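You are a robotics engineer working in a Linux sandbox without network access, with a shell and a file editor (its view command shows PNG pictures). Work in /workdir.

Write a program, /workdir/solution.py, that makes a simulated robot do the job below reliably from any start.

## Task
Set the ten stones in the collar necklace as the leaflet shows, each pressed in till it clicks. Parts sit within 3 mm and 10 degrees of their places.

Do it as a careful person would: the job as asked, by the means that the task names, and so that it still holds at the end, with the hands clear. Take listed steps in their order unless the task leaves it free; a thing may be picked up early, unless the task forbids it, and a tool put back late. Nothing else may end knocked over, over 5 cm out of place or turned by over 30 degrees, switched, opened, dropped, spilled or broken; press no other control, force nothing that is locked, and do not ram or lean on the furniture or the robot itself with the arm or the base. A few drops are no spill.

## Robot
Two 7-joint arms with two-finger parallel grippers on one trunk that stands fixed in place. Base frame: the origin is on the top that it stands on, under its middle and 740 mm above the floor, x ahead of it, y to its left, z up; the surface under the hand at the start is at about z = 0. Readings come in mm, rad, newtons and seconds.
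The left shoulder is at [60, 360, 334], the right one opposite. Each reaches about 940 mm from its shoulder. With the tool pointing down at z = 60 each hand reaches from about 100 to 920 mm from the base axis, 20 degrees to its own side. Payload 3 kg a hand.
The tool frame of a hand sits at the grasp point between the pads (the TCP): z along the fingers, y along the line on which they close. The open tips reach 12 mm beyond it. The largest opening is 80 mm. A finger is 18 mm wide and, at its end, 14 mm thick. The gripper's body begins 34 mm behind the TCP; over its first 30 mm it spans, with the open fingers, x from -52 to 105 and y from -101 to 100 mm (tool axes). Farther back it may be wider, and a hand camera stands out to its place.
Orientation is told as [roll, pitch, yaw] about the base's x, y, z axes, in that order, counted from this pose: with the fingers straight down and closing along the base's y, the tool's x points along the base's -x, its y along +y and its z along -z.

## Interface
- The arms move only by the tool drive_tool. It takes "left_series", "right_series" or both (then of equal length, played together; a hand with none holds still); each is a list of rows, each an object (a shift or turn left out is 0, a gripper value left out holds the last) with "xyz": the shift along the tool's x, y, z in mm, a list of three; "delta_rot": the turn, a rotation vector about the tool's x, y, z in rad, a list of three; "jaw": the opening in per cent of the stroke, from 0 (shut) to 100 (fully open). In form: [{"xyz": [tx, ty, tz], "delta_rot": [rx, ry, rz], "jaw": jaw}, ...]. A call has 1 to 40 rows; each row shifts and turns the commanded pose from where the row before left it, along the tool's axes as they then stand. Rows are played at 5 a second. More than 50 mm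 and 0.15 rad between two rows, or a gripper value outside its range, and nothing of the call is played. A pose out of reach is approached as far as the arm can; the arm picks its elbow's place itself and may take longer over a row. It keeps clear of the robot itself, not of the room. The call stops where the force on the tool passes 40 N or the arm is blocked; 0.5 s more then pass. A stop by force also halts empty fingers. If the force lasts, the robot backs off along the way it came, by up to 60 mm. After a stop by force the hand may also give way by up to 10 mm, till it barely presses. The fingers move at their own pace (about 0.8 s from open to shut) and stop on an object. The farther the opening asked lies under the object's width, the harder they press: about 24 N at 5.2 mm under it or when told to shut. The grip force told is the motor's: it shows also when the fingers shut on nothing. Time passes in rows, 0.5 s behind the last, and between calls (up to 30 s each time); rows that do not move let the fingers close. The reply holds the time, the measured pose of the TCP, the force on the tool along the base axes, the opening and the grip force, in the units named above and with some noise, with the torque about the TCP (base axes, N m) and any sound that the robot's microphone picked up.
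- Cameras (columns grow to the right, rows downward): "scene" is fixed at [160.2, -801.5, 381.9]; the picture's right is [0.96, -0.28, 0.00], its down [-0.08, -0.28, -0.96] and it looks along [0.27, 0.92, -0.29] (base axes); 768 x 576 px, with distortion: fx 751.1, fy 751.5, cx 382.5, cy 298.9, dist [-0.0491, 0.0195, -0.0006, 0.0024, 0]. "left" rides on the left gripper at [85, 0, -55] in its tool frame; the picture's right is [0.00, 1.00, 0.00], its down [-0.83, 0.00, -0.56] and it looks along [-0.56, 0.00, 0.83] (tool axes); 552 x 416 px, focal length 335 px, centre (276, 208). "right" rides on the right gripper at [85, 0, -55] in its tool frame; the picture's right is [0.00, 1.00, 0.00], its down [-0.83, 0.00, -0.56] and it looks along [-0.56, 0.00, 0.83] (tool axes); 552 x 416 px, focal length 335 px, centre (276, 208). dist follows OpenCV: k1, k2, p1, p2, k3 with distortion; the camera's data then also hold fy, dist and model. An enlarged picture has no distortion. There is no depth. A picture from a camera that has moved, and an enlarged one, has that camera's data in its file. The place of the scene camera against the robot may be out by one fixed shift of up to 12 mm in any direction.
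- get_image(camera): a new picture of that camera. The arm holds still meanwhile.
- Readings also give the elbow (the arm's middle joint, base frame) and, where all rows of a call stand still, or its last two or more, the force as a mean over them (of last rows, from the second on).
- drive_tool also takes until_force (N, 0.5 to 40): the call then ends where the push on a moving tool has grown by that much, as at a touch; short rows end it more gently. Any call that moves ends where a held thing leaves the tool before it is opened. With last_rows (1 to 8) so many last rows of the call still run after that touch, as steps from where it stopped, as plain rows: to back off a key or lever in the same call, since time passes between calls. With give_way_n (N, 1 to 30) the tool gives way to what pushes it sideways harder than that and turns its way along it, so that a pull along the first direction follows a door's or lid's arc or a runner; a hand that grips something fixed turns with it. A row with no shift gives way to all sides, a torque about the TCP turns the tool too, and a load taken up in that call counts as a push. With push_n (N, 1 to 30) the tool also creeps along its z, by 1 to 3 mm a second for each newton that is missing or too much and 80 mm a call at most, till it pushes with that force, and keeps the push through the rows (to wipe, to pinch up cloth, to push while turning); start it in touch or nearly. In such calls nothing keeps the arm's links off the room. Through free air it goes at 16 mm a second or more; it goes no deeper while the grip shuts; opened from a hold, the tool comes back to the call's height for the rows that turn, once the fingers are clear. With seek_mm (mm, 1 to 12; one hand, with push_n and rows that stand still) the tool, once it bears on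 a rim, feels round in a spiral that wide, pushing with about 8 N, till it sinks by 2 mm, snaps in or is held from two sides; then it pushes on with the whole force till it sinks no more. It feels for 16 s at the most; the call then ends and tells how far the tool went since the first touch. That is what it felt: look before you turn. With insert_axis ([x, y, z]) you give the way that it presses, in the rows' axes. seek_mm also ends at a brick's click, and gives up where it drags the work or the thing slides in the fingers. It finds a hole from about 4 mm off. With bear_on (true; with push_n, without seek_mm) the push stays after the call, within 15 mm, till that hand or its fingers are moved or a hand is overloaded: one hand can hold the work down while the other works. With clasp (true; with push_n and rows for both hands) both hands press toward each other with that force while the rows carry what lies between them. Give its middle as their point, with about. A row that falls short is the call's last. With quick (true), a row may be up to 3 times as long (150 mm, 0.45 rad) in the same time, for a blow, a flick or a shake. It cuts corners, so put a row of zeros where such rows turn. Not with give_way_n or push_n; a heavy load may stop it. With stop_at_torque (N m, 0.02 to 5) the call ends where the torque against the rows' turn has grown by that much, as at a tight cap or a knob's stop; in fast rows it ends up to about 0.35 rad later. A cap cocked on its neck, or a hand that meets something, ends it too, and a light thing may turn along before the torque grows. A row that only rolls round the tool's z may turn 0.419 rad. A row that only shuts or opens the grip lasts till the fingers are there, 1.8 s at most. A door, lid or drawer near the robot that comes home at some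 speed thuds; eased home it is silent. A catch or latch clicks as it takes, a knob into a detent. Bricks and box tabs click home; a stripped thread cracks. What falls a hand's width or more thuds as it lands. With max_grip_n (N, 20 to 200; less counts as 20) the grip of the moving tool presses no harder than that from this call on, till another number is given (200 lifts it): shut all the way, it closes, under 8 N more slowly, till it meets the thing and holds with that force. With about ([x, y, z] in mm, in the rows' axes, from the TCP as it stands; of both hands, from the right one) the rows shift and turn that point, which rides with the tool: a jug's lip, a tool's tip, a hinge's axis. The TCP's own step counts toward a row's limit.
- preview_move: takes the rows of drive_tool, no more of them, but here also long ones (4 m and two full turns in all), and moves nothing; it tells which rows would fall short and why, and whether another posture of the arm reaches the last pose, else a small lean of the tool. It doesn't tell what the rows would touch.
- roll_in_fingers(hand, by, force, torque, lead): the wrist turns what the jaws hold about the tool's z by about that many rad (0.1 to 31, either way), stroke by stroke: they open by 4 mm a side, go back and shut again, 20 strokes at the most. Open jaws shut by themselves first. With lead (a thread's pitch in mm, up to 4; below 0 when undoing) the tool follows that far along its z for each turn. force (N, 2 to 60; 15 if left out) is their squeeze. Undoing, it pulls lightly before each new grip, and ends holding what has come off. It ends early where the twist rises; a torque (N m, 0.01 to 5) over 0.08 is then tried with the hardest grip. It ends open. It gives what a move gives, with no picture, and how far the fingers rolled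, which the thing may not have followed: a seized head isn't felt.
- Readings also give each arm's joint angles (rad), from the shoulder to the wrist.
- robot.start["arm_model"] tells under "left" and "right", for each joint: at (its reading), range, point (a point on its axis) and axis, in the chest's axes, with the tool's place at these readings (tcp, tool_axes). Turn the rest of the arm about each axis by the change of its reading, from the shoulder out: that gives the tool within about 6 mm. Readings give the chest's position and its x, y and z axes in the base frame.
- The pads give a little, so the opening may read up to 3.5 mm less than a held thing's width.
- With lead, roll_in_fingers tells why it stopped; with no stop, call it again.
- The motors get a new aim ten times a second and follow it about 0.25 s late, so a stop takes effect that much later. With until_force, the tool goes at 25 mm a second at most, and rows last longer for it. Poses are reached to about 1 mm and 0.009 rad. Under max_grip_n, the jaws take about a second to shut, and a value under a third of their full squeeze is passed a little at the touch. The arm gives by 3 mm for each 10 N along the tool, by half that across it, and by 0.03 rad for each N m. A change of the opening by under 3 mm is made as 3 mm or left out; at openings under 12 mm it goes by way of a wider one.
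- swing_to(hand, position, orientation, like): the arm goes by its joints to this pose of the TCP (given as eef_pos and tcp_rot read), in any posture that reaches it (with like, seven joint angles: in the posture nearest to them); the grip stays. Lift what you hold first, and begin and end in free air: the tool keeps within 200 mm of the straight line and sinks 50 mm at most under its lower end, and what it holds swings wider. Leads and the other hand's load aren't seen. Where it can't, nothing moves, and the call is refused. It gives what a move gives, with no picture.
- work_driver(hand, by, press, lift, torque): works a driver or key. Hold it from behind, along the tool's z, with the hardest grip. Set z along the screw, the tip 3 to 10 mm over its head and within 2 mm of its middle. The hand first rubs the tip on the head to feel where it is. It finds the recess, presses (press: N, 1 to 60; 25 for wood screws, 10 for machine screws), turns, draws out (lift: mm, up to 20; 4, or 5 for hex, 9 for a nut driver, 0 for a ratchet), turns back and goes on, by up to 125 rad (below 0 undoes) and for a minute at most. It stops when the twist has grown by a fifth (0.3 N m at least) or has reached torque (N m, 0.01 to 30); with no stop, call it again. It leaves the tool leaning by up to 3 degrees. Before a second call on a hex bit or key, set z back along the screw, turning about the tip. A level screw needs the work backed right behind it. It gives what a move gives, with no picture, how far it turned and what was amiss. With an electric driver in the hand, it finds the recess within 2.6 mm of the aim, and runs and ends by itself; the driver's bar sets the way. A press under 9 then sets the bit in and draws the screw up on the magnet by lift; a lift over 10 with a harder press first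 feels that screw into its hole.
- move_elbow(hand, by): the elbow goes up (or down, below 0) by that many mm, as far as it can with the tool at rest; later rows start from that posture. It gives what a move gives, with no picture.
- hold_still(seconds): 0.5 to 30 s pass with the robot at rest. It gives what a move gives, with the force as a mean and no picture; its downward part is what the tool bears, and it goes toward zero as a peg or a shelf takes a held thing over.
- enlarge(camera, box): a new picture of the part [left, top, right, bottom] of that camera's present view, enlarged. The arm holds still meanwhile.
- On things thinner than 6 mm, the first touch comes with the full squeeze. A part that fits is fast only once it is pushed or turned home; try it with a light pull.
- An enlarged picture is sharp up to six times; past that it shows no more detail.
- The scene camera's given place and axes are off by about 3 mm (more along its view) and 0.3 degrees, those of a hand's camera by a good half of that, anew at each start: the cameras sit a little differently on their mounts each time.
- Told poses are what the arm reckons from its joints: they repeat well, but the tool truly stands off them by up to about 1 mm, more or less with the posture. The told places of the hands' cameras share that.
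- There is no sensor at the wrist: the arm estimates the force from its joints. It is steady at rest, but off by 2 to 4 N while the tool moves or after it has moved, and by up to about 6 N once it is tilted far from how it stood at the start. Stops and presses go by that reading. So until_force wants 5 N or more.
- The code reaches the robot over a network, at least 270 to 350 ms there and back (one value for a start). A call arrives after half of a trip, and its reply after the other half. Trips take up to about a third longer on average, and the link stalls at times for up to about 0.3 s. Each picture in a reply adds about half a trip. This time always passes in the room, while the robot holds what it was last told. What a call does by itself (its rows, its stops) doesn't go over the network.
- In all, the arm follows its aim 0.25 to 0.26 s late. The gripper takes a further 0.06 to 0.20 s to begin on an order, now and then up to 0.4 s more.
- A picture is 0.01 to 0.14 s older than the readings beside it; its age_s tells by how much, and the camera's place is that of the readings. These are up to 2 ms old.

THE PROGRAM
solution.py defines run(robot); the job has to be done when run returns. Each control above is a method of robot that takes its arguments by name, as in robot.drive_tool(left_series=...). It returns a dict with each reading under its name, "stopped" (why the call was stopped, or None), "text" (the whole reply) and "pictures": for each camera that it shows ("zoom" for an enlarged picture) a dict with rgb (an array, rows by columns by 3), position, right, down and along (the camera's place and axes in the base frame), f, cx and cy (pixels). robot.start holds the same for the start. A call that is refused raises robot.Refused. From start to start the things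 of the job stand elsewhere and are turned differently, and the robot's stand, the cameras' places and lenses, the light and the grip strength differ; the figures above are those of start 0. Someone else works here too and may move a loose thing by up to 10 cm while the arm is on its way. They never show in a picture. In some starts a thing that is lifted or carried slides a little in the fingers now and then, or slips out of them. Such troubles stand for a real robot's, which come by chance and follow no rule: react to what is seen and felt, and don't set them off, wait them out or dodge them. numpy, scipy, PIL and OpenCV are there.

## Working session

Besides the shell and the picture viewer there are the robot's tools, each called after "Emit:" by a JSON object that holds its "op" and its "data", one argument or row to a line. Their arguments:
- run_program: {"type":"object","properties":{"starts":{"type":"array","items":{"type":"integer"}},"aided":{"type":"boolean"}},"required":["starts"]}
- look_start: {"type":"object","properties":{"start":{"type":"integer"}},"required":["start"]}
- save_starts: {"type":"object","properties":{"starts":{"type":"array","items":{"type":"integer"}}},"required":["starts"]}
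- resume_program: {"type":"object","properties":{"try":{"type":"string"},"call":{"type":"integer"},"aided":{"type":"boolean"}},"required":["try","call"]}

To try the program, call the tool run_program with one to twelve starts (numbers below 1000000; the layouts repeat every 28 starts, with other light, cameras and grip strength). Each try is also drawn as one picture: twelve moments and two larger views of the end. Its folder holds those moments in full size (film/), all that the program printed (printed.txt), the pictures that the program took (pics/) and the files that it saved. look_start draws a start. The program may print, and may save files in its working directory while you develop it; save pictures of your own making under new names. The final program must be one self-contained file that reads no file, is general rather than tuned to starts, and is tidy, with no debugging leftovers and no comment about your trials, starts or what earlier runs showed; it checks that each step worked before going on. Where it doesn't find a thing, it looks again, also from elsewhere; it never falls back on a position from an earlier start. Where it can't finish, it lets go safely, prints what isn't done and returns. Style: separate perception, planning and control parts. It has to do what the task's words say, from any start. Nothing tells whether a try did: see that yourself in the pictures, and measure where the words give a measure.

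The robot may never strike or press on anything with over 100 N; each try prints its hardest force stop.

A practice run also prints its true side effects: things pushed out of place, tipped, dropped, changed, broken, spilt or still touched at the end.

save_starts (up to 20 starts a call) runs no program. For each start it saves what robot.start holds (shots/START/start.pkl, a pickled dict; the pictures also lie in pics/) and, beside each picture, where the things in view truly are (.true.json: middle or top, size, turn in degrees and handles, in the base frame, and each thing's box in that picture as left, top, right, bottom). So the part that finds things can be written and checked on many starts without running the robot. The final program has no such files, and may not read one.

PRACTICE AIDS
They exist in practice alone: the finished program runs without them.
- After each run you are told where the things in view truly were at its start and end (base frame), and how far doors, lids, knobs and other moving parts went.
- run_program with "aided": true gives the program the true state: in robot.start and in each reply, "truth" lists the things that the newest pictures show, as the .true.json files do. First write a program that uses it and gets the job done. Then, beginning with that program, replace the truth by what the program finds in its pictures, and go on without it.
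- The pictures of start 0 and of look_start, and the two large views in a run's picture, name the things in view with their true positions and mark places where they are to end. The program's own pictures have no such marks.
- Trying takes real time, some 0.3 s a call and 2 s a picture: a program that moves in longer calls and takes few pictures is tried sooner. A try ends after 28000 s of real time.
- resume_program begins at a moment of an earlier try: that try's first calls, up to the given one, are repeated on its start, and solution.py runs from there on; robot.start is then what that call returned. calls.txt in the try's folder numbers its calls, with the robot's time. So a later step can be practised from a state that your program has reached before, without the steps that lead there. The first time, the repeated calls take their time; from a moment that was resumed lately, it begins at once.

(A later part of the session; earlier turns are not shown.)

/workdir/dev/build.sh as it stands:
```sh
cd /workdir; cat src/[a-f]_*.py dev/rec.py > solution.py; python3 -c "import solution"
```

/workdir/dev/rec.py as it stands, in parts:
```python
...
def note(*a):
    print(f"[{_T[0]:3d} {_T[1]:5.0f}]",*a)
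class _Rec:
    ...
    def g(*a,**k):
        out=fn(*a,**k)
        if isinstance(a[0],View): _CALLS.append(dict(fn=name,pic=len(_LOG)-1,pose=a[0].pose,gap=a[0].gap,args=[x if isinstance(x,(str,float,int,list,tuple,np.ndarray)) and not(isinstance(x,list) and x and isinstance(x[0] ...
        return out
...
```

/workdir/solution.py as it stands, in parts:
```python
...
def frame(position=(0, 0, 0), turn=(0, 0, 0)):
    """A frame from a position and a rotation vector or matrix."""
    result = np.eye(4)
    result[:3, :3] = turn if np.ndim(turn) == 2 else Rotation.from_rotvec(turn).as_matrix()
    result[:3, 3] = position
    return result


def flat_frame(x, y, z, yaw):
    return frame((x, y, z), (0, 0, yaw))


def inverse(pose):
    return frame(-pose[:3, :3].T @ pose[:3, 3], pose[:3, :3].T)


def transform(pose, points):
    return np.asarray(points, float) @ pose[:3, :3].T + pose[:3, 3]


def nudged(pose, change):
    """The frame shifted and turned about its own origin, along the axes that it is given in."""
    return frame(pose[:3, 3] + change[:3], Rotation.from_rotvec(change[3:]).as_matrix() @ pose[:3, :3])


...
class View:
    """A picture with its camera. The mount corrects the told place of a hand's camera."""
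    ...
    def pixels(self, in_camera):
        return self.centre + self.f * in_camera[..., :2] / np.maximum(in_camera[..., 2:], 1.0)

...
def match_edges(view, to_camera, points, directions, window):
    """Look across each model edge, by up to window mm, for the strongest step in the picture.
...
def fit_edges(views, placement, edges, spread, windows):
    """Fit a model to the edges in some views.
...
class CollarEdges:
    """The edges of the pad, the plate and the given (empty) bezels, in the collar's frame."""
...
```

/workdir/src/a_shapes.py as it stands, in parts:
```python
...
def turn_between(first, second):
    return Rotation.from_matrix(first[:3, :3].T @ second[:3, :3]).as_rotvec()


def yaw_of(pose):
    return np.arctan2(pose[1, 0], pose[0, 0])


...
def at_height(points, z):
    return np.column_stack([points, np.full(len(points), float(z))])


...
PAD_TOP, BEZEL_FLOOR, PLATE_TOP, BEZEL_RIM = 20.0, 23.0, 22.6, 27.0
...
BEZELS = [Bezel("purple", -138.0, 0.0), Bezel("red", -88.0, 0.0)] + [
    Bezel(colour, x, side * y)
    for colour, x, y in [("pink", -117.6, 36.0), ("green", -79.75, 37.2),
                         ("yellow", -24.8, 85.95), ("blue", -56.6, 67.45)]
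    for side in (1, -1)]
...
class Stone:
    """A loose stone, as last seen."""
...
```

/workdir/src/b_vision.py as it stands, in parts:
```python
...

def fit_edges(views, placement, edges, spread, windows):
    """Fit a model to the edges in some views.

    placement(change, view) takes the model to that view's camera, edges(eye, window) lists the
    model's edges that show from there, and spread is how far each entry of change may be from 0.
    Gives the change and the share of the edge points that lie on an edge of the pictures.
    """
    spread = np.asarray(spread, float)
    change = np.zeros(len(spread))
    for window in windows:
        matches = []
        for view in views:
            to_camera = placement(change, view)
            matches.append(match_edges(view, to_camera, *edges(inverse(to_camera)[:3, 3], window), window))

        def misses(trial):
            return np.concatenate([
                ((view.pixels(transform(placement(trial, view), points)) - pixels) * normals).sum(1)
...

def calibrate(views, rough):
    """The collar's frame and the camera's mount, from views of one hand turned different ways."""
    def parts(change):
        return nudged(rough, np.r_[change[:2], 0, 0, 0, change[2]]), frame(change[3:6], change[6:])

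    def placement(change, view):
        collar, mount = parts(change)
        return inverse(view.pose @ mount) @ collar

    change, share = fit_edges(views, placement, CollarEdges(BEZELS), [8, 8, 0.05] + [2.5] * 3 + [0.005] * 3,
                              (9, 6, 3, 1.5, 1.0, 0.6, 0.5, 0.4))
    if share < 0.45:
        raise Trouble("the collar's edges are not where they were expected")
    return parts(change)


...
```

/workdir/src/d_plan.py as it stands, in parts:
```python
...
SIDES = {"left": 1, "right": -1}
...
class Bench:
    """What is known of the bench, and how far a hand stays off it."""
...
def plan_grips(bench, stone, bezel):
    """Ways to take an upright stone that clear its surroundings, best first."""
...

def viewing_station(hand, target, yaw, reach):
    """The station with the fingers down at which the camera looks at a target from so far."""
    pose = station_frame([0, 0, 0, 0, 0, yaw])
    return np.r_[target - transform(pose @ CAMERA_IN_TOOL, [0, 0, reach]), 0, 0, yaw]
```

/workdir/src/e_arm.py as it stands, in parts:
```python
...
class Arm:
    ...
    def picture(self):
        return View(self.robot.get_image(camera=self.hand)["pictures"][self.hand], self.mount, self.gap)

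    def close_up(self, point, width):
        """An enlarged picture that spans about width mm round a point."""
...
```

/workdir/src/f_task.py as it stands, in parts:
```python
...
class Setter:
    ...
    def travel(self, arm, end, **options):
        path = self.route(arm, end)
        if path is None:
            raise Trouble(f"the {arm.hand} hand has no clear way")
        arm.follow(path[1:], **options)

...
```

```bash
cd /workdir && cat src/e_arm.py src/f_task.py dev/rec.py
```

```text
# ======================================================================================
# Control: one arm
# ======================================================================================

ROWS_PER_CALL = 40
STILL = {"xyz": [0, 0, 0]}


def rows_along(path, longest_shift, largest_turn):
    """The rows of drive_tool for a list of stations."""
    stations = path[:1]
    for start, end in zip(path, path[1:]):
        if not np.allclose(start, end):
            stations += steps_between(start, end, longest_shift, largest_turn)
    poses = [station_frame(station) for station in stations]
    return [{"xyz": (inverse(before) @ after)[:3, 3].tolist(), "delta_rot": turn_between(before, after).tolist()}
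            for before, after in zip(poses, poses[1:])]


class Arm:
    """Moves one hand, keeps track of its commanded station and takes its pictures."""

    def __init__(self, robot, hand):
        self.robot, self.hand = robot, hand
        self.reading = robot.start
        self.station = frame_station(self.pose, 0.0)
        self.mount = np.eye(4)
        self.collar = None
        self.sounds = ""

    @property
    def pose(self):
        turn = Rotation.from_euler("xyz", self.reading[f"{self.hand}_tcp_rot"]).as_matrix() @ FINGERS_DOWN
        return frame(self.reading[f"{self.hand}_eef_pos"], turn)

    @property
    def gap(self):
        return self.reading[f"{self.hand}_finger_gap"]

    @property
    def lag(self):
        """How far the hand stands off its commanded station."""
        return frame_station(self.pose, self.station[5]) - self.station

    def can_follow(self, path):
        rows = rows_along(path, 150, 0.6)
        if not rows:
            return True
        try:
            return "fall short" not in self.robot.preview_move(**{f"{self.hand}_series": rows})["text"]
        except self.robot.Refused:
            return False

    def play(self, rows, **options):
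        """Play rows. Gives whether all of them ran; if not, the hand's station is where it stands."""
        for first in range(0, len(rows), ROWS_PER_CALL):
            series = {f"{self.hand}_series": rows[first:first + ROWS_PER_CALL]}
            self.reading = self.robot.drive_tool(**series, **options)
            self.sounds += str(self.reading.get("heard", ""))
            if self.reading["stopped"]:
                self.station = frame_station(self.pose, self.wrist_yaw())
                return False
        return True

    def wrist_yaw(self):
        """The hand's yaw as its last joint tells it: rough, but with the right winding."""
        station = frame_station(self.pose, 0.0)
        joint = self.reading[f"{self.hand}_joint angles"][6]
        return station[5] + SIDES[self.hand] * (joint - wrist_angle(self.hand, station))

    def follow(self, path, step=35.0, opening=None, **options):
        """Go through free air along stations, and check that the hand got there."""
        rows = rows_along([self.station] + list(path), step, 0.14) or [dict(STILL)]
        if opening is not None:
            rows[0]["jaw"] = 100 * opening / FULL_OPENING
        self.station = path[-1].copy()
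        if not self.play(rows, **options):
            raise Trouble(f"the {self.hand} hand {self.reading['stopped']}")
        lag = self.lag
        if np.linalg.norm(lag[:3]) > 3 or np.linalg.norm(lag[3:]) > 0.03:
            self.station = frame_station(self.pose, self.wrist_yaw())
            raise Trouble(f"the {self.hand} hand did not get to its place")

    def settle(self, station, step=35.0):
        """Go to a near station, and take out what the hand then stands off it."""
        self.follow([station], step)
        if np.linalg.norm(self.lag[:3]) > 0.9:
            self.station = self.station + np.r_[self.lag[:3], 0, 0, 0]
            self.follow([station], step)

    def push_to(self, z, step=1.5):
        """Command a height that the hand may not reach; it then pushes like a spring.

        Gives how far it stays above that height.
        """
        target = at_level(self.station, z)
        rows = rows_along([self.station, target], step, 0.14) + [STILL]
        self.station = target
        self.play(rows)
        return self.pose[2, 3] - z

    def set_jaws(self, opening):
        self.play([{"xyz": [0, 0, 0], "jaw": 100 * opening / FULL_OPENING}] + [STILL] * 3)

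    def picture(self):
        return View(self.robot.get_image(camera=self.hand)["pictures"][self.hand], self.mount, self.gap)

    def close_up(self, point, width):
        """An enlarged picture that spans about width mm round a point."""
        full = self.robot.start["pictures"][self.hand]
        size = np.array(full["rgb"].shape[1::-1])
        x, y, depth = transform(inverse(self.pose @ CAMERA_IN_TOOL @ self.mount), point)
        half = np.clip(full["f"] * width / depth / size[0], 1 / 6, 1) * size / 2
        middle = np.clip([full["cx"], full["cy"]] + full["f"] * np.array([x, y]) / depth, half, size - half)
        box = np.round(np.r_[middle - half, middle + half]).astype(int).tolist()
        return View(self.robot.enlarge(camera=self.hand, box=box)["pictures"]["zoom"], self.mount, self.gap)


# ======================================================================================
# Control: the job
# ======================================================================================

# Places (x, sideways) and forward leans from which a hand looks over its half of the bench.
LOOKOUTS = [(330, 170, 0.2), (300, 170, 0.75), (440, 330, 0.3), (400, 60, 0.45), (330, 330, 0.7)]
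PARKING = (450, 400, 0.0)
ATTEMPTS = 6


def high_station(hand, x, sideways, lean):
    return np.array([x, SIDES[hand] * sideways, HIGH_LEVEL, 0, lean, 0], float)


class Setter:
    """Does the job, step by step."""

    def __init__(self, robot):
        self.robot = robot
        self.arms = {hand: Arm(robot, hand) for hand in SIDES}
        self.bench = None

    # ---- moving about

    def route(self, arm, end):
        """A way for the arm to a station that clears the bench and the robot; or None."""
        hub = self.bench.neck - [70, 0, 0]
        clear = [path for path in routes(arm.station, end, hub) if self.bench.is_clear(path)]
        return next((path for path in clear if arm.can_follow(path)), None)

    def travel(self, arm, end, **options):
        path = self.route(arm, end)
        if path is None:
            raise Trouble(f"the {arm.hand} hand has no clear way")
        arm.follow(path[1:], **options)

    def park(self, arm):
        parking = high_station(arm.hand, *PARKING)
        if not np.allclose(arm.station, parking):
            self.travel(arm, parking)

    def make_room_for(self, arm):
        for other in self.arms.values():
            if other is not arm:
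                self.park(other)

    # ---- looking

    def get_bearings(self):
        """Find the collar and the leaflet, and set each hand's camera right on the collar."""
        for arm in self.arms.values():
            top = at_level(arm.station, max(arm.station[2], HIGH_LEVEL))
            arm.follow([top, high_station(arm.hand, *PARKING)], opening=FULL_OPENING)
        views, collar, leaflet = [], None, None
        for lookout in LOOKOUTS:
            for arm in self.arms.values():
                arm.follow([high_station(arm.hand, *lookout)])
                views.append(arm.picture())
                arm.follow([high_station(arm.hand, *PARKING)])
                if collar is None:
                    collar = find_collar(views[-1])
            leaflet = find_leaflet(views)
            if collar is not None and leaflet is not None:
                break
        else:
            raise Trouble("the collar or its leaflet is not to be seen")
        note("collar", collar[:2, 3], np.degrees(yaw_of(collar)), "leaflet", leaflet[:2, 3], np.degrees(yaw_of(leaflet)))
        self.bench = Bench(collar, leaflet)
        for arm in self.arms.values():
            self.make_room_for(arm)
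            self.calibrate(arm)

    def calibrate(self, arm):
        middle = transform(self.bench.collar, [-70, 0, PLATE_TOP])
        views = []
        for yaw in SIDES[arm.hand] * np.array([0.6, -0.3, -1.3]):
            self.travel(arm, viewing_station(arm.hand, middle, yaw, 190))
            views += [arm.picture(), arm.close_up(middle, 170)]
        arm.collar, arm.mount = calibrate(views, self.bench.collar)
        note("calibrated", arm.hand, arm.collar[:2, 3].round(2), np.degrees(yaw_of(arm.collar)).round(2), arm.mount[:3, 3].round(2), (turn_between(np.eye(4), arm.mount) * 1000).round(1))
        self.bench.collar = arm.collar

    def missing(self, colour):
        """How many stones of a colour are still needed and have not been seen."""
        return (sum(bezel.colour == colour for bezel in self.bench.empty)
                - sum(stone.colour == colour for stone in self.bench.loose))

    def look_for_stones(self, arm):
        """Add the missing stones that the hand's camera sees from where it is."""
        bench, view = self.bench, arm.picture()
        for colour in CUTS:
            places = [place for place, _ in colour_patches(view, colour, STONE_GIRDLE)]
            for place in sorted(places, key=lambda place: distance(place, bench.neck)):
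                known = any(distance(place, stone.middle) < 14 for stone in bench.loose)
                level = bench.level_at(place)
                if self.missing(colour) <= 0 or known or level > 0 or not bench.may_hold_stone(place):
                    continue
                stone = measure_lying(arm.close_up(place, 60), colour, place, level)
                if stone is not None:
                    bench.loose.append(stone)

    def survey(self):
        for lookout in LOOKOUTS:
            for arm in reversed(self.arms.values()):
                if not any(self.missing(colour) > 0 for colour in CUTS):
                    return
                self.make_room_for(arm)
                self.travel(arm, high_station(arm.hand, *lookout), opening=FULL_OPENING)
                self.look_for_stones(arm)

    # ---- handling a stone

    def choose_grip(self, stone, bezel):
        grips = plan_grips(self.bench, stone, bezel)
        for k, grip in enumerate(grips[:40]):
            arm = self.arms[grip.hand]
            self.make_room_for(arm)
            path = self.route(arm, grip.station)
            if path is not None:
                note("grip", k, "of", len(grips), grip.hand, grip.station.round(2), round(grip.width, 1), round(grip.cost, 2), len(path))
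                return arm, grip, path
        raise Trouble(f"no hand can get at the {stone.colour} stone")

    def pick(self, stone, bezel):
        """Take a stone. Gives the arm and the stone's frame in the tool's."""
        arm, grip, path = self.choose_grip(stone, bezel)
        arm.follow(path[1:-1] + [raised(grip.station, APPROACH_HEIGHT)], opening=grip.opening)
        self.bench.loose.remove(stone)
        seen = measure_lying(arm.close_up(stone.middle, 60), stone.colour, stone.middle, stone.pose[2, 3])
        if seen is None:
            raise Trouble(f"the {stone.colour} stone is no longer where it was")
        turn = wrapped(yaw_of(seen.pose) - yaw_of(stone.pose), 2 * np.pi / stone.cut.symmetry)
        seen.pose = flat_frame(*seen.pose[:3, 3], yaw_of(stone.pose) + turn)
        if stone.cut is ROUND:
            turn = 0.0
        if distance(seen.middle, stone.middle) > 5 or abs(turn) > 0.12:
            self.bench.loose.append(seen)
            raise Trouble(f"the {stone.colour} stone has moved")
        station = grip.station + np.r_[seen.middle - stone.middle, 0, 0, turn]
        arm.follow([raised(station, 14), station], step=5, until_force=12)
        arm.set_jaws(0)
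        in_tool = inverse(arm.pose) @ seen.pose
        note("gap", arm.gap, "width", round(grip.width, 1), "force", arm.reading[f"{arm.hand}_finger_force"])
        if arm.gap < 12:
            arm.set_jaws(grip.opening)
            raise Trouble(f"the fingers missed the {stone.colour} stone")
        return arm, in_tool

    def place(self, arm, bezel, in_tool):
        bench = self.bench
        settings = plan_settings(bench, arm.hand, arm.collar, bezel, in_tool, arm.gap + 1.5)
        if not settings:
            raise Trouble("no setting")
        station = settings[0][1]
        self.travel(arm, np.r_[bench.neck[:2] - [15, 0], TRAVEL_LEVEL - 10, station[3:]], step=25)
        expected = arm.pose @ in_tool
        held = measure_held(arm.close_up(transform(expected, bezel.cut.middle), 44), bezel.colour, expected)
        if held is not None:
            in_tool = inverse(arm.pose) @ held
        station = plan_settings(bench, arm.hand, arm.collar, bezel, in_tool, arm.gap + 1.5)[0][1]
        arm.follow([at_level(station, arm.station[2]), raised(station, 13)], step=20)
        seat = transform(arm.collar, bezel.seat[:3, 3])
        expected = arm.pose @ in_tool
        held, share = fit_stone_edges(arm.close_up(transform(expected, bezel.cut.middle), 44), bezel.cut, expected, [1, 1, 1, 0.03, 0.03, 0.05])
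        note("hover stone", (held - expected)[:3, 3].round(2), np.degrees(turn_between(expected, held)).round(1), round(share, 2))
        collar, share = refit_collar(arm.close_up(seat, 100), arm.collar, bench.empty, seat)
        shift = transform(collar, bezel.seat[:3, 3]) - seat
        note("hover collar", shift.round(2), round(share, 2), "station", station.round(2))
        station = station + np.r_[shift, 0, 0, 0]
        arm.settle(raised(station, 5.5))
        before = arm.lag
        arm.sounds = ""
        short = arm.push_to(station[2] - 0.5) - 0.5
        note("entry lag", before[:3].round(2), "short", round(short, 2), arm.lag[:2].round(2), arm.reading[f"{arm.hand}_ft_force"])
        if short < 2.4:
            for depth in (5.5, 8, 10.5, 12.5):
                short = arm.push_to(station[2] - depth) - depth
                note("press", depth, round(short, 2), arm.lag[:2].round(2), arm.reading[f"{arm.hand}_ft_force"], arm.sounds)
                if "snap" in arm.sounds:
                    break
        width = arm.gap + 1.5
        arm.push_to(arm.pose[2, 3], step=4)
        arm.set_jaws(width + 5)
        arm.follow([raised(arm.station, 25)], step=10)
        arm.close_up(seat + [0, 0, 8], 50)
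        bench.filled.append(bezel)
        if "snap" not in arm.sounds:
            note("NO SNAP")

    def set_stone(self, bezel):
        for _ in range(ATTEMPTS):
            try:
                if not any(stone.colour == bezel.colour for stone in self.bench.loose):
                    self.survey()
                stones = [stone for stone in self.bench.loose if stone.colour == bezel.colour]
                if not stones:
                    raise Trouble(f"no {bezel.colour} stone is to be seen")
                seat = transform(self.bench.collar, bezel.seat[:3, 3])
                arm, in_tool = self.pick(min(stones, key=lambda stone: distance(stone.middle, seat)), bezel)
                self.place(arm, bezel, in_tool)
                return
            except Trouble as trouble:
                print(f"{bezel}: {trouble}")
                for arm in self.arms.values():
                    if arm.station[2] < 200:
                        arm.picture()
                        arm.follow([raised(arm.station, 50)], opening=40)
                        arm.picture()


def run(robot):
    setter = Setter(robot)
    setter.get_bearings()
    for bezel in BEZELS:
        note("-----", bezel)
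        setter.set_stone(bezel)
    for arm in setter.arms.values():
        setter.park(arm)


# ---- development only
import pickle as _pk, time as _time, traceback as _tb
_LOG=[];_T=[0,0]
def note(*a):
    print(f"[{_T[0]:3d} {_T[1]:5.0f}]",*a)
class _Rec:
    def __init__(s,r): s._r=r;s.start=r.start;s.Refused=r.Refused;s._last=r.start
    def __getattr__(s,n):
        def f(**k):
            r=getattr(s._r,n)(**k)
            if n!='preview_move': _T[0]+=1
            if 't' in r: _T[1]=r['t'];s._last={a:b for a,b in r.items() if a!='pictures'}
            if r.get('stopped') or r.get('heard'): note('   >>',r.get('stopped') or '',r.get('heard',''))
            if n=='preview_move' and 'short' in r['text']: note('   pv',r['text'][:170])
            for c,p in (r.get('pictures') or {}).items():
                _LOG.append(dict(n=_T[0],cam=k.get('camera'),pic={a:(b if a!='rgb' else cv2.imencode('.png',b)[1]) for a,b in p.items()},reading={a:b for a,b in s._last.items() if a not in('pictures','text')},truth=r.get('truth'),who=[f.name for f in _tb.extract_stack()][-5:-1]))
            return r
        return f
_CALLS=[]
def _wrap(name):
    fn=globals()[name]
    def g(*a,**k):
        out=fn(*a,**k)
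        if isinstance(a[0],View): _CALLS.append(dict(fn=name,pic=len(_LOG)-1,pose=a[0].pose,gap=a[0].gap,args=[x if isinstance(x,(str,float,int,list,tuple,np.ndarray)) and not(isinstance(x,list) and x and isinstance(x[0],Bezel)) else None for x in a[1:]],out=out.pose if isinstance(out,Stone) else out))
        return out
    globals()[name]=g
for _n in ('measure_lying','measure_held','refit_collar','fit_stone_edges'):
    if _n in globals(): _wrap(_n)
_run=run
def run(robot):
    np.set_printoptions(suppress=True,linewidth=200)
    t0=_time.time();c0=_time.process_time()
    try: _run(_Rec(robot))
    except Exception: _tb.print_exc();print(_tb.format_exc())
    finally:
        _pk.dump(dict(log=_LOG,calls=_CALLS),open('log.pkl','wb'))
        print('#'*3,'real',round(_time.time()-t0),'cpu',round(_time.process_time()-c0))
```

```bash
cd /workdir && cat dev/mont.py dev/lib1.py | head -80; python3 -c "
import pickle
L=pickle.load(open('runs/006_start9/log.pkl','rb'))
for t,p,r in L: print(t,p['rgb'].shape,round(p['f']),p['position'], r.get('right_finger_gap'), r.get('left_finger_gap'))
"; cat dev/P.json
```

```text
import cv2,numpy as np,sys
def mont(ims,out,cols=3,w=None):
    H=max(i.shape[0] for i in ims);W=max(i.shape[1] for i in ims)
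    ims=[cv2.copyMakeBorder(i,0,H-i.shape[0],0,W-i.shape[1],0) for i in ims]
    while len(ims)%cols: ims.append(np.zeros_like(ims[0]))
    m=np.vstack([np.hstack(ims[i:i+cols]) for i in range(0,len(ims),cols)])
    if w: m=cv2.resize(m,None,fx=w/m.shape[1],fy=w/m.shape[1],interpolation=cv2.INTER_AREA)
    cv2.imwrite(out,m)
if __name__=='__main__':
    mont([cv2.imread(f) for f in sys.argv[3:]],sys.argv[1],int(sys.argv[2]))
class Arm2(Arm):
    def go(s,p,rpy,jaw=None,step=40,hold=0,show=False,**k):
        R=rpy2R(rpy)
        rows=s.rows(p,R,step=step,jaw=jaw)+[{'xyz':[0,0,0]}]*hold
        r=s.robot.drive_tool(**{s.h+'_series':rows},**k)
        s.r=r;h=s.h
        s.p,s.R=(np.array(p,float),R) if not r['stopped'] else pose(r,h)
        s.rep(r,np.round(p,1))
        return r
    def rep(s,r,tag=''):
        h=s.h;s.r=r
        extra={k:v for k,v in r.items() if not k.startswith(('left','right','chest')) and k not in('t','text','pictures','stopped','truth')}
        print(h[0],tag,'->',r[h+'_eef_pos'],r[h+'_tcp_rot'],'F',r[h+'_ft_force'],'gap',r[h+'_finger_gap'],r[h+'_finger_force'],'t',r['t'],r['stopped'] or '',extra or '')
v0.7 (416, 552, 3) 335 [ 253.8 -110.7  187.5] 79.9 79.9
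z0.7 (416, 552, 3) 1006 [ 253.8 -110.7  187.4] 79.9 79.9
z0.7 (416, 552, 3) 1006 [ 253.8 -110.7  187.4] 79.9 79.9
z0.7 (416, 552, 3) 1006 [ 253.8 -110.7  187.4] 79.9 79.9
z0.7 (416, 552, 3) 1006 [ 253.8 -110.7  187.4] 79.9 79.9
v0 (416, 552, 3) 335 [230.  -42.5 186.4] 79.9 79.9
z0 (416, 552, 3) 1006 [230.  -42.5 186.4] 79.9 79.9
z0 (416, 552, 3) 1006 [230.  -42.5 186.4] 79.9 79.9
z0 (416, 552, 3) 1006 [230.  -42.5 186.4] 79.9 79.9
z0 (416, 552, 3) 1006 [230.  -42.5 186.4] 79.9 79.9
v-0.8 (416, 552, 3) 335 [262.   33.8 186.1] 79.9 79.9
z-0.8 (416, 552, 3) 1006 [262.   33.8 186.1] 79.9 79.9
z-0.8 (416, 552, 3) 1006 [262.   33.8 186.1] 79.9 79.9
z-0.8 (416, 552, 3) 1006 [262.   33.8 186.1] 79.9 79.9
z-0.8 (416, 552, 3) 1006 [262.   33.8 186.1] 79.9 79.9
v-1.57 (416, 552, 3) 335 [335.7  64.6 185.9] 79.9 79.9
z-1.57 (416, 552, 3) 1006 [335.7  64.6 185.9] 79.9 79.9
z-1.57 (416, 552, 3) 1006 [335.7  64.6 185.9] 79.9 79.9
z-1.57 (416, 552, 3) 1006 [335.7  64.6 185.9] 79.9 79.9
z-1.57 (416, 552, 3) 1006 [335.7  64.6 185.9] 79.9 79.9
v-2.3 (416, 552, 3) 335 [406.9  37.4 186.2] 79.9 79.9
z-2.3 (416, 552, 3) 1006 [406.9  37.4 186.2] 79.9 79.9
z-2.3 (416, 552, 3) 1006 [406.9  37.4 186.2] 79.9 79.9
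z-2.3 (416, 552, 3) 1006 [406.9  37.4 186.2] 79.9 79.9
z-2.3 (416, 552, 3) 1006 [406.9  37.4 186.2] 79.9 79.9
v-3.1 (416, 552, 3) 335 [441.7 -38.5 186.4] 79.9 79.9
z-3.1 (416, 552, 3) 1006 [441.7 -38.5 186.4] 79.9 79.9
z-3.1 (416, 552, 3) 1006 [441.7 -38.5 186.4] 79.9 79.9
z-3.1 (416, 552, 3) 1006 [441.7 -38.5 186.4] 79.9 79.9
z-3.1 (416, 552, 3) 1006 [441.7 -38.5 186.4] 79.9 79.9
top (416, 552, 3) 335 [308.3 -41.5 216.7] 79.9 79.9
ztop (416, 552, 3) 1006 [308.2 -41.5 216.7] 79.9 79.9
ztop (416, 552, 3) 1006 [308.3 -41.5 216.7] 79.9 79.9
ztop (416, 552, 3) 1006 [308.3 -41.5 216.7] 79.9 79.9
ztop (416, 552, 3) 1006 [308.3 -41.5 216.7] 79.9 79.9
{"x": 395.8780434224291, "y": -39.94935708403599, "yaw": 0.0018942300456332858, "zp": 23.583819206468174, "zt": 28.00592492299353, "chh": 1.3537029428802432, "zf": 24.119593684712772, "c": 0.5785085511742084, "ch": 0.9573787958276653, "t": 2.9149942080035496, "rin": 65.90375645540645, "rout": 100.88226673917609, "ox": 0.19380107084414439, "ovx": -87.85861916153559, "sqx": -79.61328086939804, "sqy": 37.16556532743001, "blx": -56.552191179553645, "bly": 67.42964539464182, "yex": -24.74183002468038, "yey": 85.83802986399283, "pix": -117.46322053573176, "piy": 35.94921942141225, "pex": -137.80898385679697, "cut": 2.9995032667841457, "p1x": -8.253828510394678, "p1y": 4.740394004387589, "p2x": -4.771739420047319, "p2y": 8.229113246394357, "p3x": -0.004841157424539046, "p3y": 9.500355945885328, "p4x": 4.756093443468517, "p4y": 8.225434467133432, "p5x": 18.47638142073926, "p5y": 1.1984133997229143, "p0x": -9.516743563383363, "mx": 1.2993141934450934, "my": 0.6058494823176751, "mz": -0.09508820645678076, "ma": -2.3436387738544484, "mb": 3.313075739808248, "mc": -3.7012254965536973, "g0x": 0.0827350274593808, "g0y": 0.08053099509168832, "g0z":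 -0.03321333674611395, "g0a": 0.024901829689178947, "g0b": -0.3270165962534519, "g0c": 0.22087457972369637, "g1x": -0.03754697970241892, "g1y": -0.044736698321264465, "g1z": -0.016513381686079995, "g1a": -0.15377842350385174, "g1b": 0.00898608063158917, "g1c": -0.07406353173767802, "g2x": -0.039254754039814564, "g2y": 0.2149903989023361, "g2z": 0.07286206744766964, "g2a": 0.145841008441733, "g2b": -0.017836792598748572, "g2c": -0.12314189185933352, "g3x": -0.03131708350118199, "g3y": -0.0683394025215587, "g3z": -0.09098525499993627, "g3a": 0.07514320405278523, "g3b": -0.013200996060906143, "g3c": 0.018688378149947827, "g4x": -0.04244740054016714, "g4y": -0.15446427903994034, "g4z": -0.014547641411172159, "g4a": -0.19836986860858416, "g4b": -0.3336813691881468, "g4c": 0.004782320185271333, "g5x": 0.08209169268970251, "g5y": -0.1025015440069047, "g5z": 0.003972800251189968, "g5a": -0.2747551225118305, "g5b": -0.3932736433075094, "g5c": 0.07782334199267642, "g6x": 0.03450191654680428, "g6y": -0.04230990218239484, "g6z": 0.13815761158112663, "g6a": -0.18782732368675253, "g6b": 0.03559911963537864, "g6c": 0.2264410333531722, "g7x": -0.016399983515429817, "g7y": 0.010572456887536722, "g7z": 0.04980675513411205, "g7a": 0.02014555521287631, "g7b": -0.3030523450152701, "g7c": 0.12250816092697776, "g8x": -0.05039232975789768, "g8y": -0.04174036433701366, "g8z": -0.13300033175539483, "g8a": -0.08724801859587053, "g8b": 0.07726635912095921, "g8c": -0.09568990582788325, "g9x": 0.018028806185163906, "g9y": 0.14800167257267255, "g9z": 0.0234659470580624, "g9a": 0.11467137564550152, "g9b": 0.053697520540138724, "g9c": -0.1970249258515085}
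```

```bash
cd /workdir && sh dev/build.sh && cat > dev/viz.py <<'EOF'
import sys,pickle,cv2,numpy as np
sys.path.insert(0,'/workdir');sys.path.insert(0,'/workdir/dev')
import solution as S
from mont import mont
np.set_printoptions(suppress=True,linewidth=200,precision=3)
def bgr(pic):
    r=pic['rgb']
    if r.ndim<3: r=cv2.imdecode(r,cv2.IMREAD_COLOR)
    return np.ascontiguousarray(r[...,::-1])
def decode(pic):
    p=dict(pic)
    if p['rgb'].ndim<3: p['rgb']=cv2.imdecode(p['rgb'],cv2.IMREAD_COLOR)
    return p
def dots(im,px,col=(0,255,0),k=1,r=1):
    for u,v in px:
        if abs(u)<1e4 and abs(v)<1e4: cv2.circle(im,(int((u*k-.5)*16),int((v*k-.5)*16)),int(r*16),col,-1,cv2.LINE_AA,4)
    return im
def up(im,k): return cv2.resize(im,None,fx=k,fy=k,interpolation=cv2.INTER_CUBIC)
def load(run):
    import glob
    f=sorted(glob.glob(f'/workdir/runs/{int(run):03d}_*/log.pkl'))[0]
    return pickle.load(open(f,'rb'))
def label(im,t,col=(255,255,255)):
    cv2.putText(im,t,(4,16),0,0.55,(0,0,0),3);cv2.putText(im,t,(4,16),0,0.55,col,1);return im
EOF
cat > dev/t1.py <<'EOF'
from viz import *
L=pickle.load(open('runs/006_start9/log.pkl','rb'))
pics=[p for t,p,r in L if t in('v0.7','v0','v-0.8')]
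views=[S.View(p,gap=80) for p in pics]
rough=S.flat_frame(392,-43,0,.02)
def parts(change): return S.nudged(rough, np.r_[change[:2], 0, 0, 0, change[2]]), S.frame(change[3:6], change[6:])
def placement(change, view):
    collar, mount = parts(change); return S.inverse(view.pose @ mount) @ collar
W=(9, 6, 3, 1.5, 1.0, 0.6, 0.5, 0.4)
E=S.CollarEdges(S.BEZELS)
for n in range(1,9):
    c,sh=S.fit_edges(views,placement,E,[8,8,.05]+[2.5]*3+[.005]*3,W[:n]);print(n,c,sh)
ims=[]
for v,p in zip(views,pics):
    T=placement(c,v);pts,d=E(S.inverse(T)[:3,3],.4)
    im=up(bgr(p),3);dots(im,v.pixels(S.transform(T,pts)),k=3)
    m=S.match_edges(v,T,pts,d,.4);dots(im,m[1],(0,0,255),k=3);print(len(m[0]),m[3]);ims.append(im)
cv2.imwrite('dev/a.png',ims[1])
EOF
PYTHONPATH=dev python3 dev/t1.py
```

```text
Traceback (most recent call last):
  File "/workdir/dev/t1.py", line 1, in <module>
    from viz import *
  File "/workdir/dev/viz.py", line 1, in <module>
    import sys,pickle,cv2,numpy as np
ModuleNotFoundError: No module named 'cv2'
```

```bash
cd /workdir && echo $PYTHONPATH; which python3; python3 dev/t1.py
```

```text
/bin/python3
1 [ 4.168  2.596 -0.022  1.442 -0.473  1.871 -0.005  0.001 -0.   ] 0.9441624365482234
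2 [ 4.131  2.555 -0.022  1.386 -1.033  1.887 -0.007  0.002  0.   ] 0.9864636209813875
3 [ 4.098  2.586 -0.023  1.364 -1.648  1.993 -0.01   0.002  0.   ] 0.9832214765100671
4 [ 4.034  2.606 -0.023  1.287 -1.928  1.938 -0.011  0.002  0.   ] 0.9346733668341709
5 [ 3.994  2.611 -0.023  1.188 -1.956  1.847 -0.011  0.003  0.   ] 0.8676716917922948
6 [ 4.018  2.731 -0.021  1.423  0.153  1.007 -0.001  0.002 -0.002] 0.4270687237026648
7 [ 3.961  2.755 -0.02   1.374  0.566  0.716  0.001  0.002 -0.002] 0.39265734265734265
8 [ 3.926  2.784 -0.02   1.39   0.621  0.615  0.001  0.002 -0.003] 0.33869839048285516
641 962
615 928
603 968
```

View /workdir/dev/a.png

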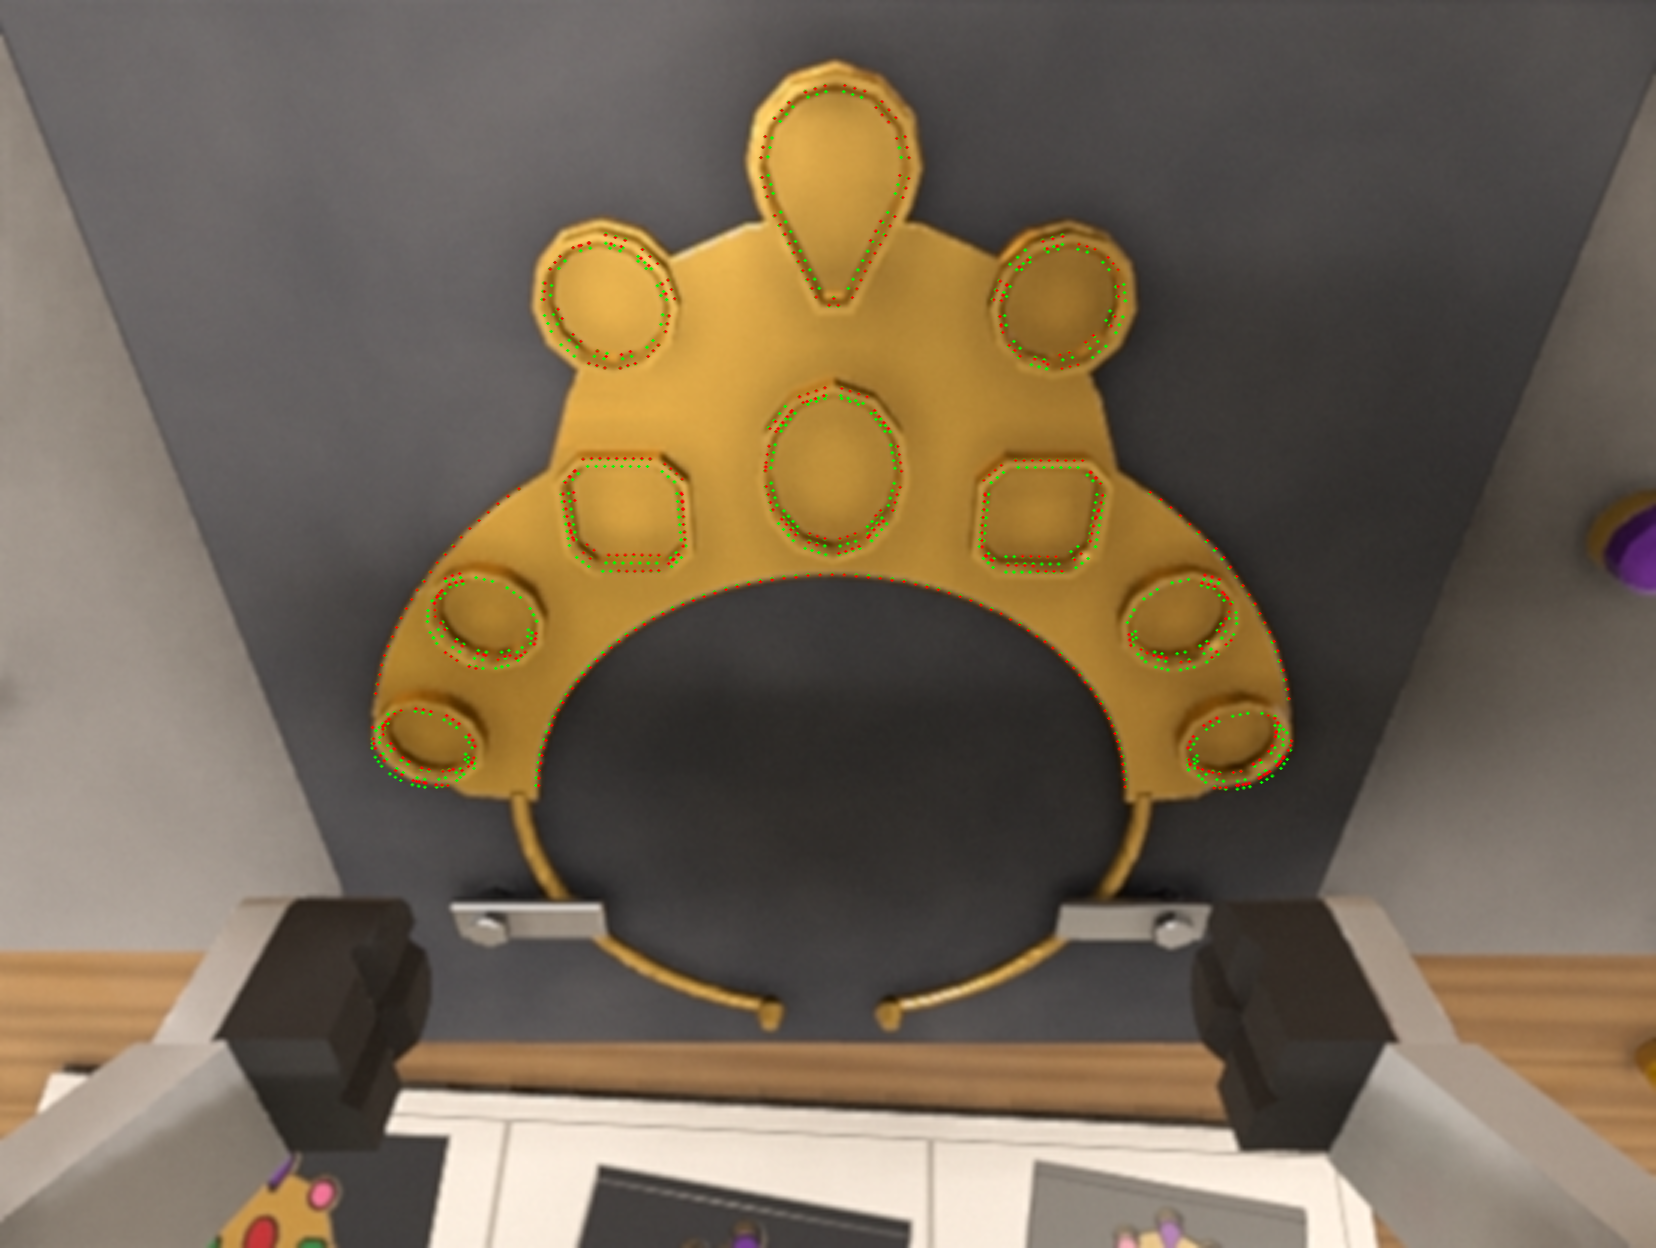

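```bash
cd /workdir && python3 - <<'EOF'
import re
p='src/b_vision.py';s=open(p).read()
s=s.replace('''def fit_edges(views, placement, edges, spread, windows):''','''def fit_edges(views, placement, edges, spread, windows, start=None):''')
s=s.replace('''    change = np.zeros(len(spread))
    for window in windows:''','''    change = np.zeros(len(spread)) if start is None else start
    for window in windows:''')
s=s.replace('''def calibrate(views, rough):''','''def calibrate(wide_views, close_views, rough):''')
s=s.replace('''    change, share = fit_edges(views, placement, CollarEdges(BEZELS), [8, 8, 0.05] + [2.5] * 3 + [0.005] * 3,
                              (9, 6, 3, 1.5, 1.0, 0.6, 0.5, 0.4))
    if share < 0.45:''','''    edges, spread = CollarEdges(BEZELS), [8, 8, 0.05] + [2.5] * 3 + [0.004] * 3
    change, _ = fit_edges(wide_views, placement, edges, spread, (9, 6, 3, 1.5))
    change, share = fit_edges(close_views, placement, edges, spread, (1.5, 0.8, 0.6, 0.5, 0.4), change)
    note("calibration share", round(share, 2))
    if share < 0.4:''')
open(p,'w').write(s)
p='src/f_task.py';s=open(p).read()
s=s.replace('''        views = []
        for yaw in SIDES[arm.hand] * np.array([0.6, -0.3, -1.3]):
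            self.travel(arm, viewing_station(arm.hand, middle, yaw, 190))
            views += [arm.picture(), arm.close_up(middle, 170)]
        arm.collar, arm.mount = calibrate(views, self.bench.collar)''','''        parts = transform(self.bench.collar, at_height([[-108, 0], [-55, 62], [-55, -62]], PLATE_TOP))
        wide_views, close_views = [], []
        for yaw in SIDES[arm.hand] * np.array([0.6, -0.3, -1.3]):
            self.travel(arm, viewing_station(arm.hand, middle, yaw, 190))
            wide_views.append(arm.picture())
            close_views += [arm.close_up(part, 110) for part in parts]
        arm.collar, arm.mount = calibrate(wide_views, close_views, self.bench.collar)''')
open(p,'w').write(s)
EOF
sh dev/build.sh; cat > dev/t1.py <<'EOF'
from viz import *
import time
L=pickle.load(open('runs/006_start9/log.pkl','rb'))
for tags in (('0.7','0','-0.8'),('0','-0.8','-1.57'),('-1.57','-2.3','-3.1'),('0.7','0','-0.8','-1.57','-2.3','-3.1')):
    W=[S.View(p,gap=80) for t,p,r in L if t[0]=='v' and t[1:] in tags];Z=[S.View(p,gap=80) for t,p,r in L if t[0]=='z' and t[1:] in tags]
    t0=time.time();c,m=S.calibrate(W,Z,S.flat_frame(392,-43,0,.02));print(c[:3,3],S.yaw_of(c),m[:3,3],S.turn_between(np.eye(4),m)*1000,time.time()-t0)
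b=S.Bench(c,S.flat_frame(540,-80,0,-.08))
for col,bz in(('purple',0),('red',1),('pink',2),('green',4)):
    st=S.Stone(col,S.flat_frame(420,-200,0,1.));b.loose=[st]
    t0=time.time();g=S.plan_grips(b,st,S.BEZELS[bz]);print(time.time()-t0,len(g),g[0])
EOF
python3 dev/t1.py
```

```text
[  0     0] calibration share 0.71
[395.879 -39.93    0.   ] 0.005355197445911957 [ 0.755 -0.194  0.464] [-3.261  5.434 -6.183] 0.20681309700012207
[  0     0] calibration share 0.72
[395.953 -40.093   0.   ] -0.0009592288750885225 [ 1.558 -0.28   0.541] [-3.664  1.832 -1.115] 0.2089850902557373
[  0     0] calibration share 0.75
[396.014 -40.18    0.   ] -0.005319194678710579 [ 1.934 -0.015  0.523] [-2.086 -0.115  2.691] 0.19660115242004395
[  0     0] calibration share 0.68
[395.981 -39.921   0.   ] 0.0014819085195119759 [1.013 0.131 0.537] [-1.841  4.934 -2.604] 0.3955094814300537
0.3284573554992676 59 Grip(hand='right', station=array([ 420.   , -200.   ,   18.5  ,    0.   ,    0.   ,    1.262]), width=np.float64(18.352590699492296), opening=np.float64(32.352590699492296), cost=np.float64(0.5286779800524819))
0.39656615257263184 70 Grip(hand='right', station=array([ 420. , -200. ,   18.5,    0. ,    0. ,    1. ]), width=np.float64(21.0), opening=np.float64(35.0), cost=np.float64(0.9519693139085538))
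0.6361382007598877 88 Grip(hand='right', station=array([ 420.   , -200.   ,   18.5  ,    0.   ,    0.   ,    0.738]), width=np.float64(16.42073904691416), opening=np.float64(30.42073904691416), cost=np.float64(0.029460721926442335))
0.4634225368499756 76 Grip(hand='right', station=array([ 420. , -200. ,   18.5,    0. ,    0. ,    1. ]), width=np.float64(18.0), opening=np.float64(32.0), cost=np.float64(0.5019693139085522))
```

```bash
cd /workdir && python3 - <<'EOF'
p='src/f_task.py';s=open(p).read()
s=s.replace('''        middle = transform(self.bench.collar, [-70, 0, PLATE_TOP])
''','')
s=s.replace('''        for yaw in SIDES[arm.hand] * np.array([0.6, -0.3, -1.3]):
            self.travel(arm, viewing_station(arm.hand, middle, yaw, 190))
''','''        for x, y, yaw in CALIBRATION_VIEWS:
            target = transform(self.bench.collar, [x, y * SIDES[arm.hand], PLATE_TOP])
            self.travel(arm, viewing_station(target, yaw * SIDES[arm.hand], 190))
''')
s=s.replace('''PARKING = (450''','''# Points of the collar that a hand looks at to set its camera right, and its yaws there.
CALIBRATION_VIEWS = [(-70, 0, 0.6), (-75, 45, -0.2), (-75, -45, -0.2), (-70, 0, -1.3)]
PARKING = (450''')
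open(p,'w').write(s)
p='src/d_plan.py';s=open(p).read()
s=s.replace('def viewing_station(hand, target','def viewing_station(target')
open(p,'w').write(s)
EOF
sh dev/build.sh
```

```text
(no output)
```

Emit:
{"op": "run_program", "data": {
  "starts": [9]
}}

```text
start 9: the program ran to its end; ended at 131 s after 130 calls; force stops 0; side effects: none; picture: runs/009_start9/film.png
truly, at the start (base frame, mm): oval stone middle [100.0, -197.0, 8.0], turned 122.0 degrees; pear stone middle [332.0, 132.0, 8.0], turned -14.0 degrees; square stone middle [412.0, 294.0, 8.0], turned -162.0 degrees; round stone middle [371.0, -244.0, 8.0], turned 179.0 degrees; round stone middle [516.0, 220.0, 8.0], turned -73.0 degrees; round stone middle [184.0, -173.0, 8.0], turned -124.0 degrees; square stone middle [305.0, -227.0, 8.0], turned -113.0 degrees; round stone middle [312.0, 173.0, 8.0], turned -96.0 degrees; round stone middle [377.0, -291.0, 8.0], turned 126.0 degrees; round stone middle [455.0, 209.0, 8.0], turned -25.0 degrees; sealed paste carton middle [690.0, 360.0, 45.0], turned -86.0 degrees; leaflet middle [636.0, -82.0, 133.0], turned -95.0 degrees; end loop middle [425.0, -656.0, 16.0], turned -90.0 degrees
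truly, at the end (base frame, mm): oval stone middle [100.0, -197.0, 8.0], turned 122.0 degrees; pear stone middle [261.0, -40.0, 31.0], turned -90.0 degrees; square stone middle [412.0, 294.0, 8.0], turned -162.0 degrees; round stone middle [371.0, -244.0, 8.0], turned 179.0 degrees; round stone middle [516.0, 220.0, 8.0], turned -73.0 degrees; round stone middle [184.0, -173.0, 8.0], turned -124.0 degrees; square stone middle [305.0, -227.0, 8.0], turned -113.0 degrees; round stone middle [312.0, 173.0, 8.0], turned -96.0 degrees; round stone middle [377.0, -291.0, 8.0], turned 126.0 degrees; round stone middle [455.0, 209.0, 8.0], turned -25.0 degrees; leaflet middle [636.0, -82.0, 133.0], turned -95.0 degrees; end loop middle [425.0, -656.0, 16.0], turned -90.0 degrees; faceted bead middle [355.0, -650.0, 8.0], turned 90.0 degrees; flat bead middle [300.0, -620.0, 5.0], turned 90.0 degrees; sealed paste carton middle [690.0, 360.0, 45.0], turned -86.0 degrees
ccurred:

Traceback (most recent call last):
  File "solution.py", line 1191, in run
    try: _run(_Rec(robot))
         ~~~~^^^^^^^^^^^^^
  File "solution.py", line 1154, in run
    setter.set_stone(bezel)
    ~~~~~~~~~~~~~~~~^^^^^^^
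  File "solution.py", line 1145, in set_stone
    arm.follow([raised(arm.station, 50)], opening=40)
    ~~~~~~~~~~^^^^^^^^^^^^^^^^^^^^^^^^^^^^^^^^^^^^^^^
  File "solution.py", line 894, in follow
    raise Trouble(f"the {self.hand} hand {self.reading['stopped']}")
<run_path>.Trouble: the left hand stopped in row 2 (left hand): the arm was blocked (forearm on something outside); the commanded pose is now the measured one
Traceback (most recent call last):
  File "solution.py", line 1137, in set_stone
    arm, in_tool = self.pick(min(stones, key=lambda stone: distance(stone.middle, seat)), bezel)
                   ~~~~~~~~~^^^^^^^^^^^^^^^^^^^^^^^^^^^^^^^^^^^^^^^^^^^^^^^^^^^^^^^^^^^^^^^^^^^^
  File "solution.py", line 1064, in pick
    arm, grip, path = self.choose_grip(stone, bezel)
                      ~~~~~~~~~~~~~~~~^^^^^^^^^^^^^^
  File "solution.py", line 1055, in choose_grip
    self.make_room_for(arm)
    ~~~~~~~~~~~~~~~~~~^^^^^
  File "solution.py", line 981, in make_room_for
    self.park(other)
    ~~~~~~~~~^^^^^^^
  File "solution.py", line 976, in park
    self.travel(arm, parking)
    ~~~~~~~~~~~^^^^^^^^^^^^^^
  File "solution.py", line 971, in travel
    arm.follow(path[1:], **options)
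    ~~~~~~~~~~^^^^^^^^^^^^^^^^^^^^^
  File "solution.py", line 894, in follow
    raise Trouble(f"the {self.hand} hand {self.reading['stopped']}")
<run_path>.Trouble: the left hand stopped in row 10 (left hand): the arm was blocked (forearm on something outside); the commanded pose is now the measured one

During handling of the above exception, another exception occurred:

Traceback (most recent call last):
  File "solution.py", line 1191, in run
    try: _run(_Rec(robot))
         ~~~~^^^^^^^^^^^^^
  File "solution.py", line 1154, in run
    setter.set_stone(bezel)
    ~~~~~~~~~~~~~~~~^^^^^^^
  File "solution.py", line 1145, in set_stone
    arm.follow([raised(arm.station, 50)], opening=40)
    ~~~~~~~~~~^^^^^^^^^^^^^^^^^^^^^^^^^^^^^^^^^^^^^^^
  File "solution.py", line 894, in follow
    raise Trouble(f"the {self.hand} hand {self.reading['stopped']}")
<run_path>.Trouble: the left hand stopped in row 2 (left hand): the arm was blocked (forearm on something outside); the commanded pose is now the measured one

### real 103 cpu 8
```

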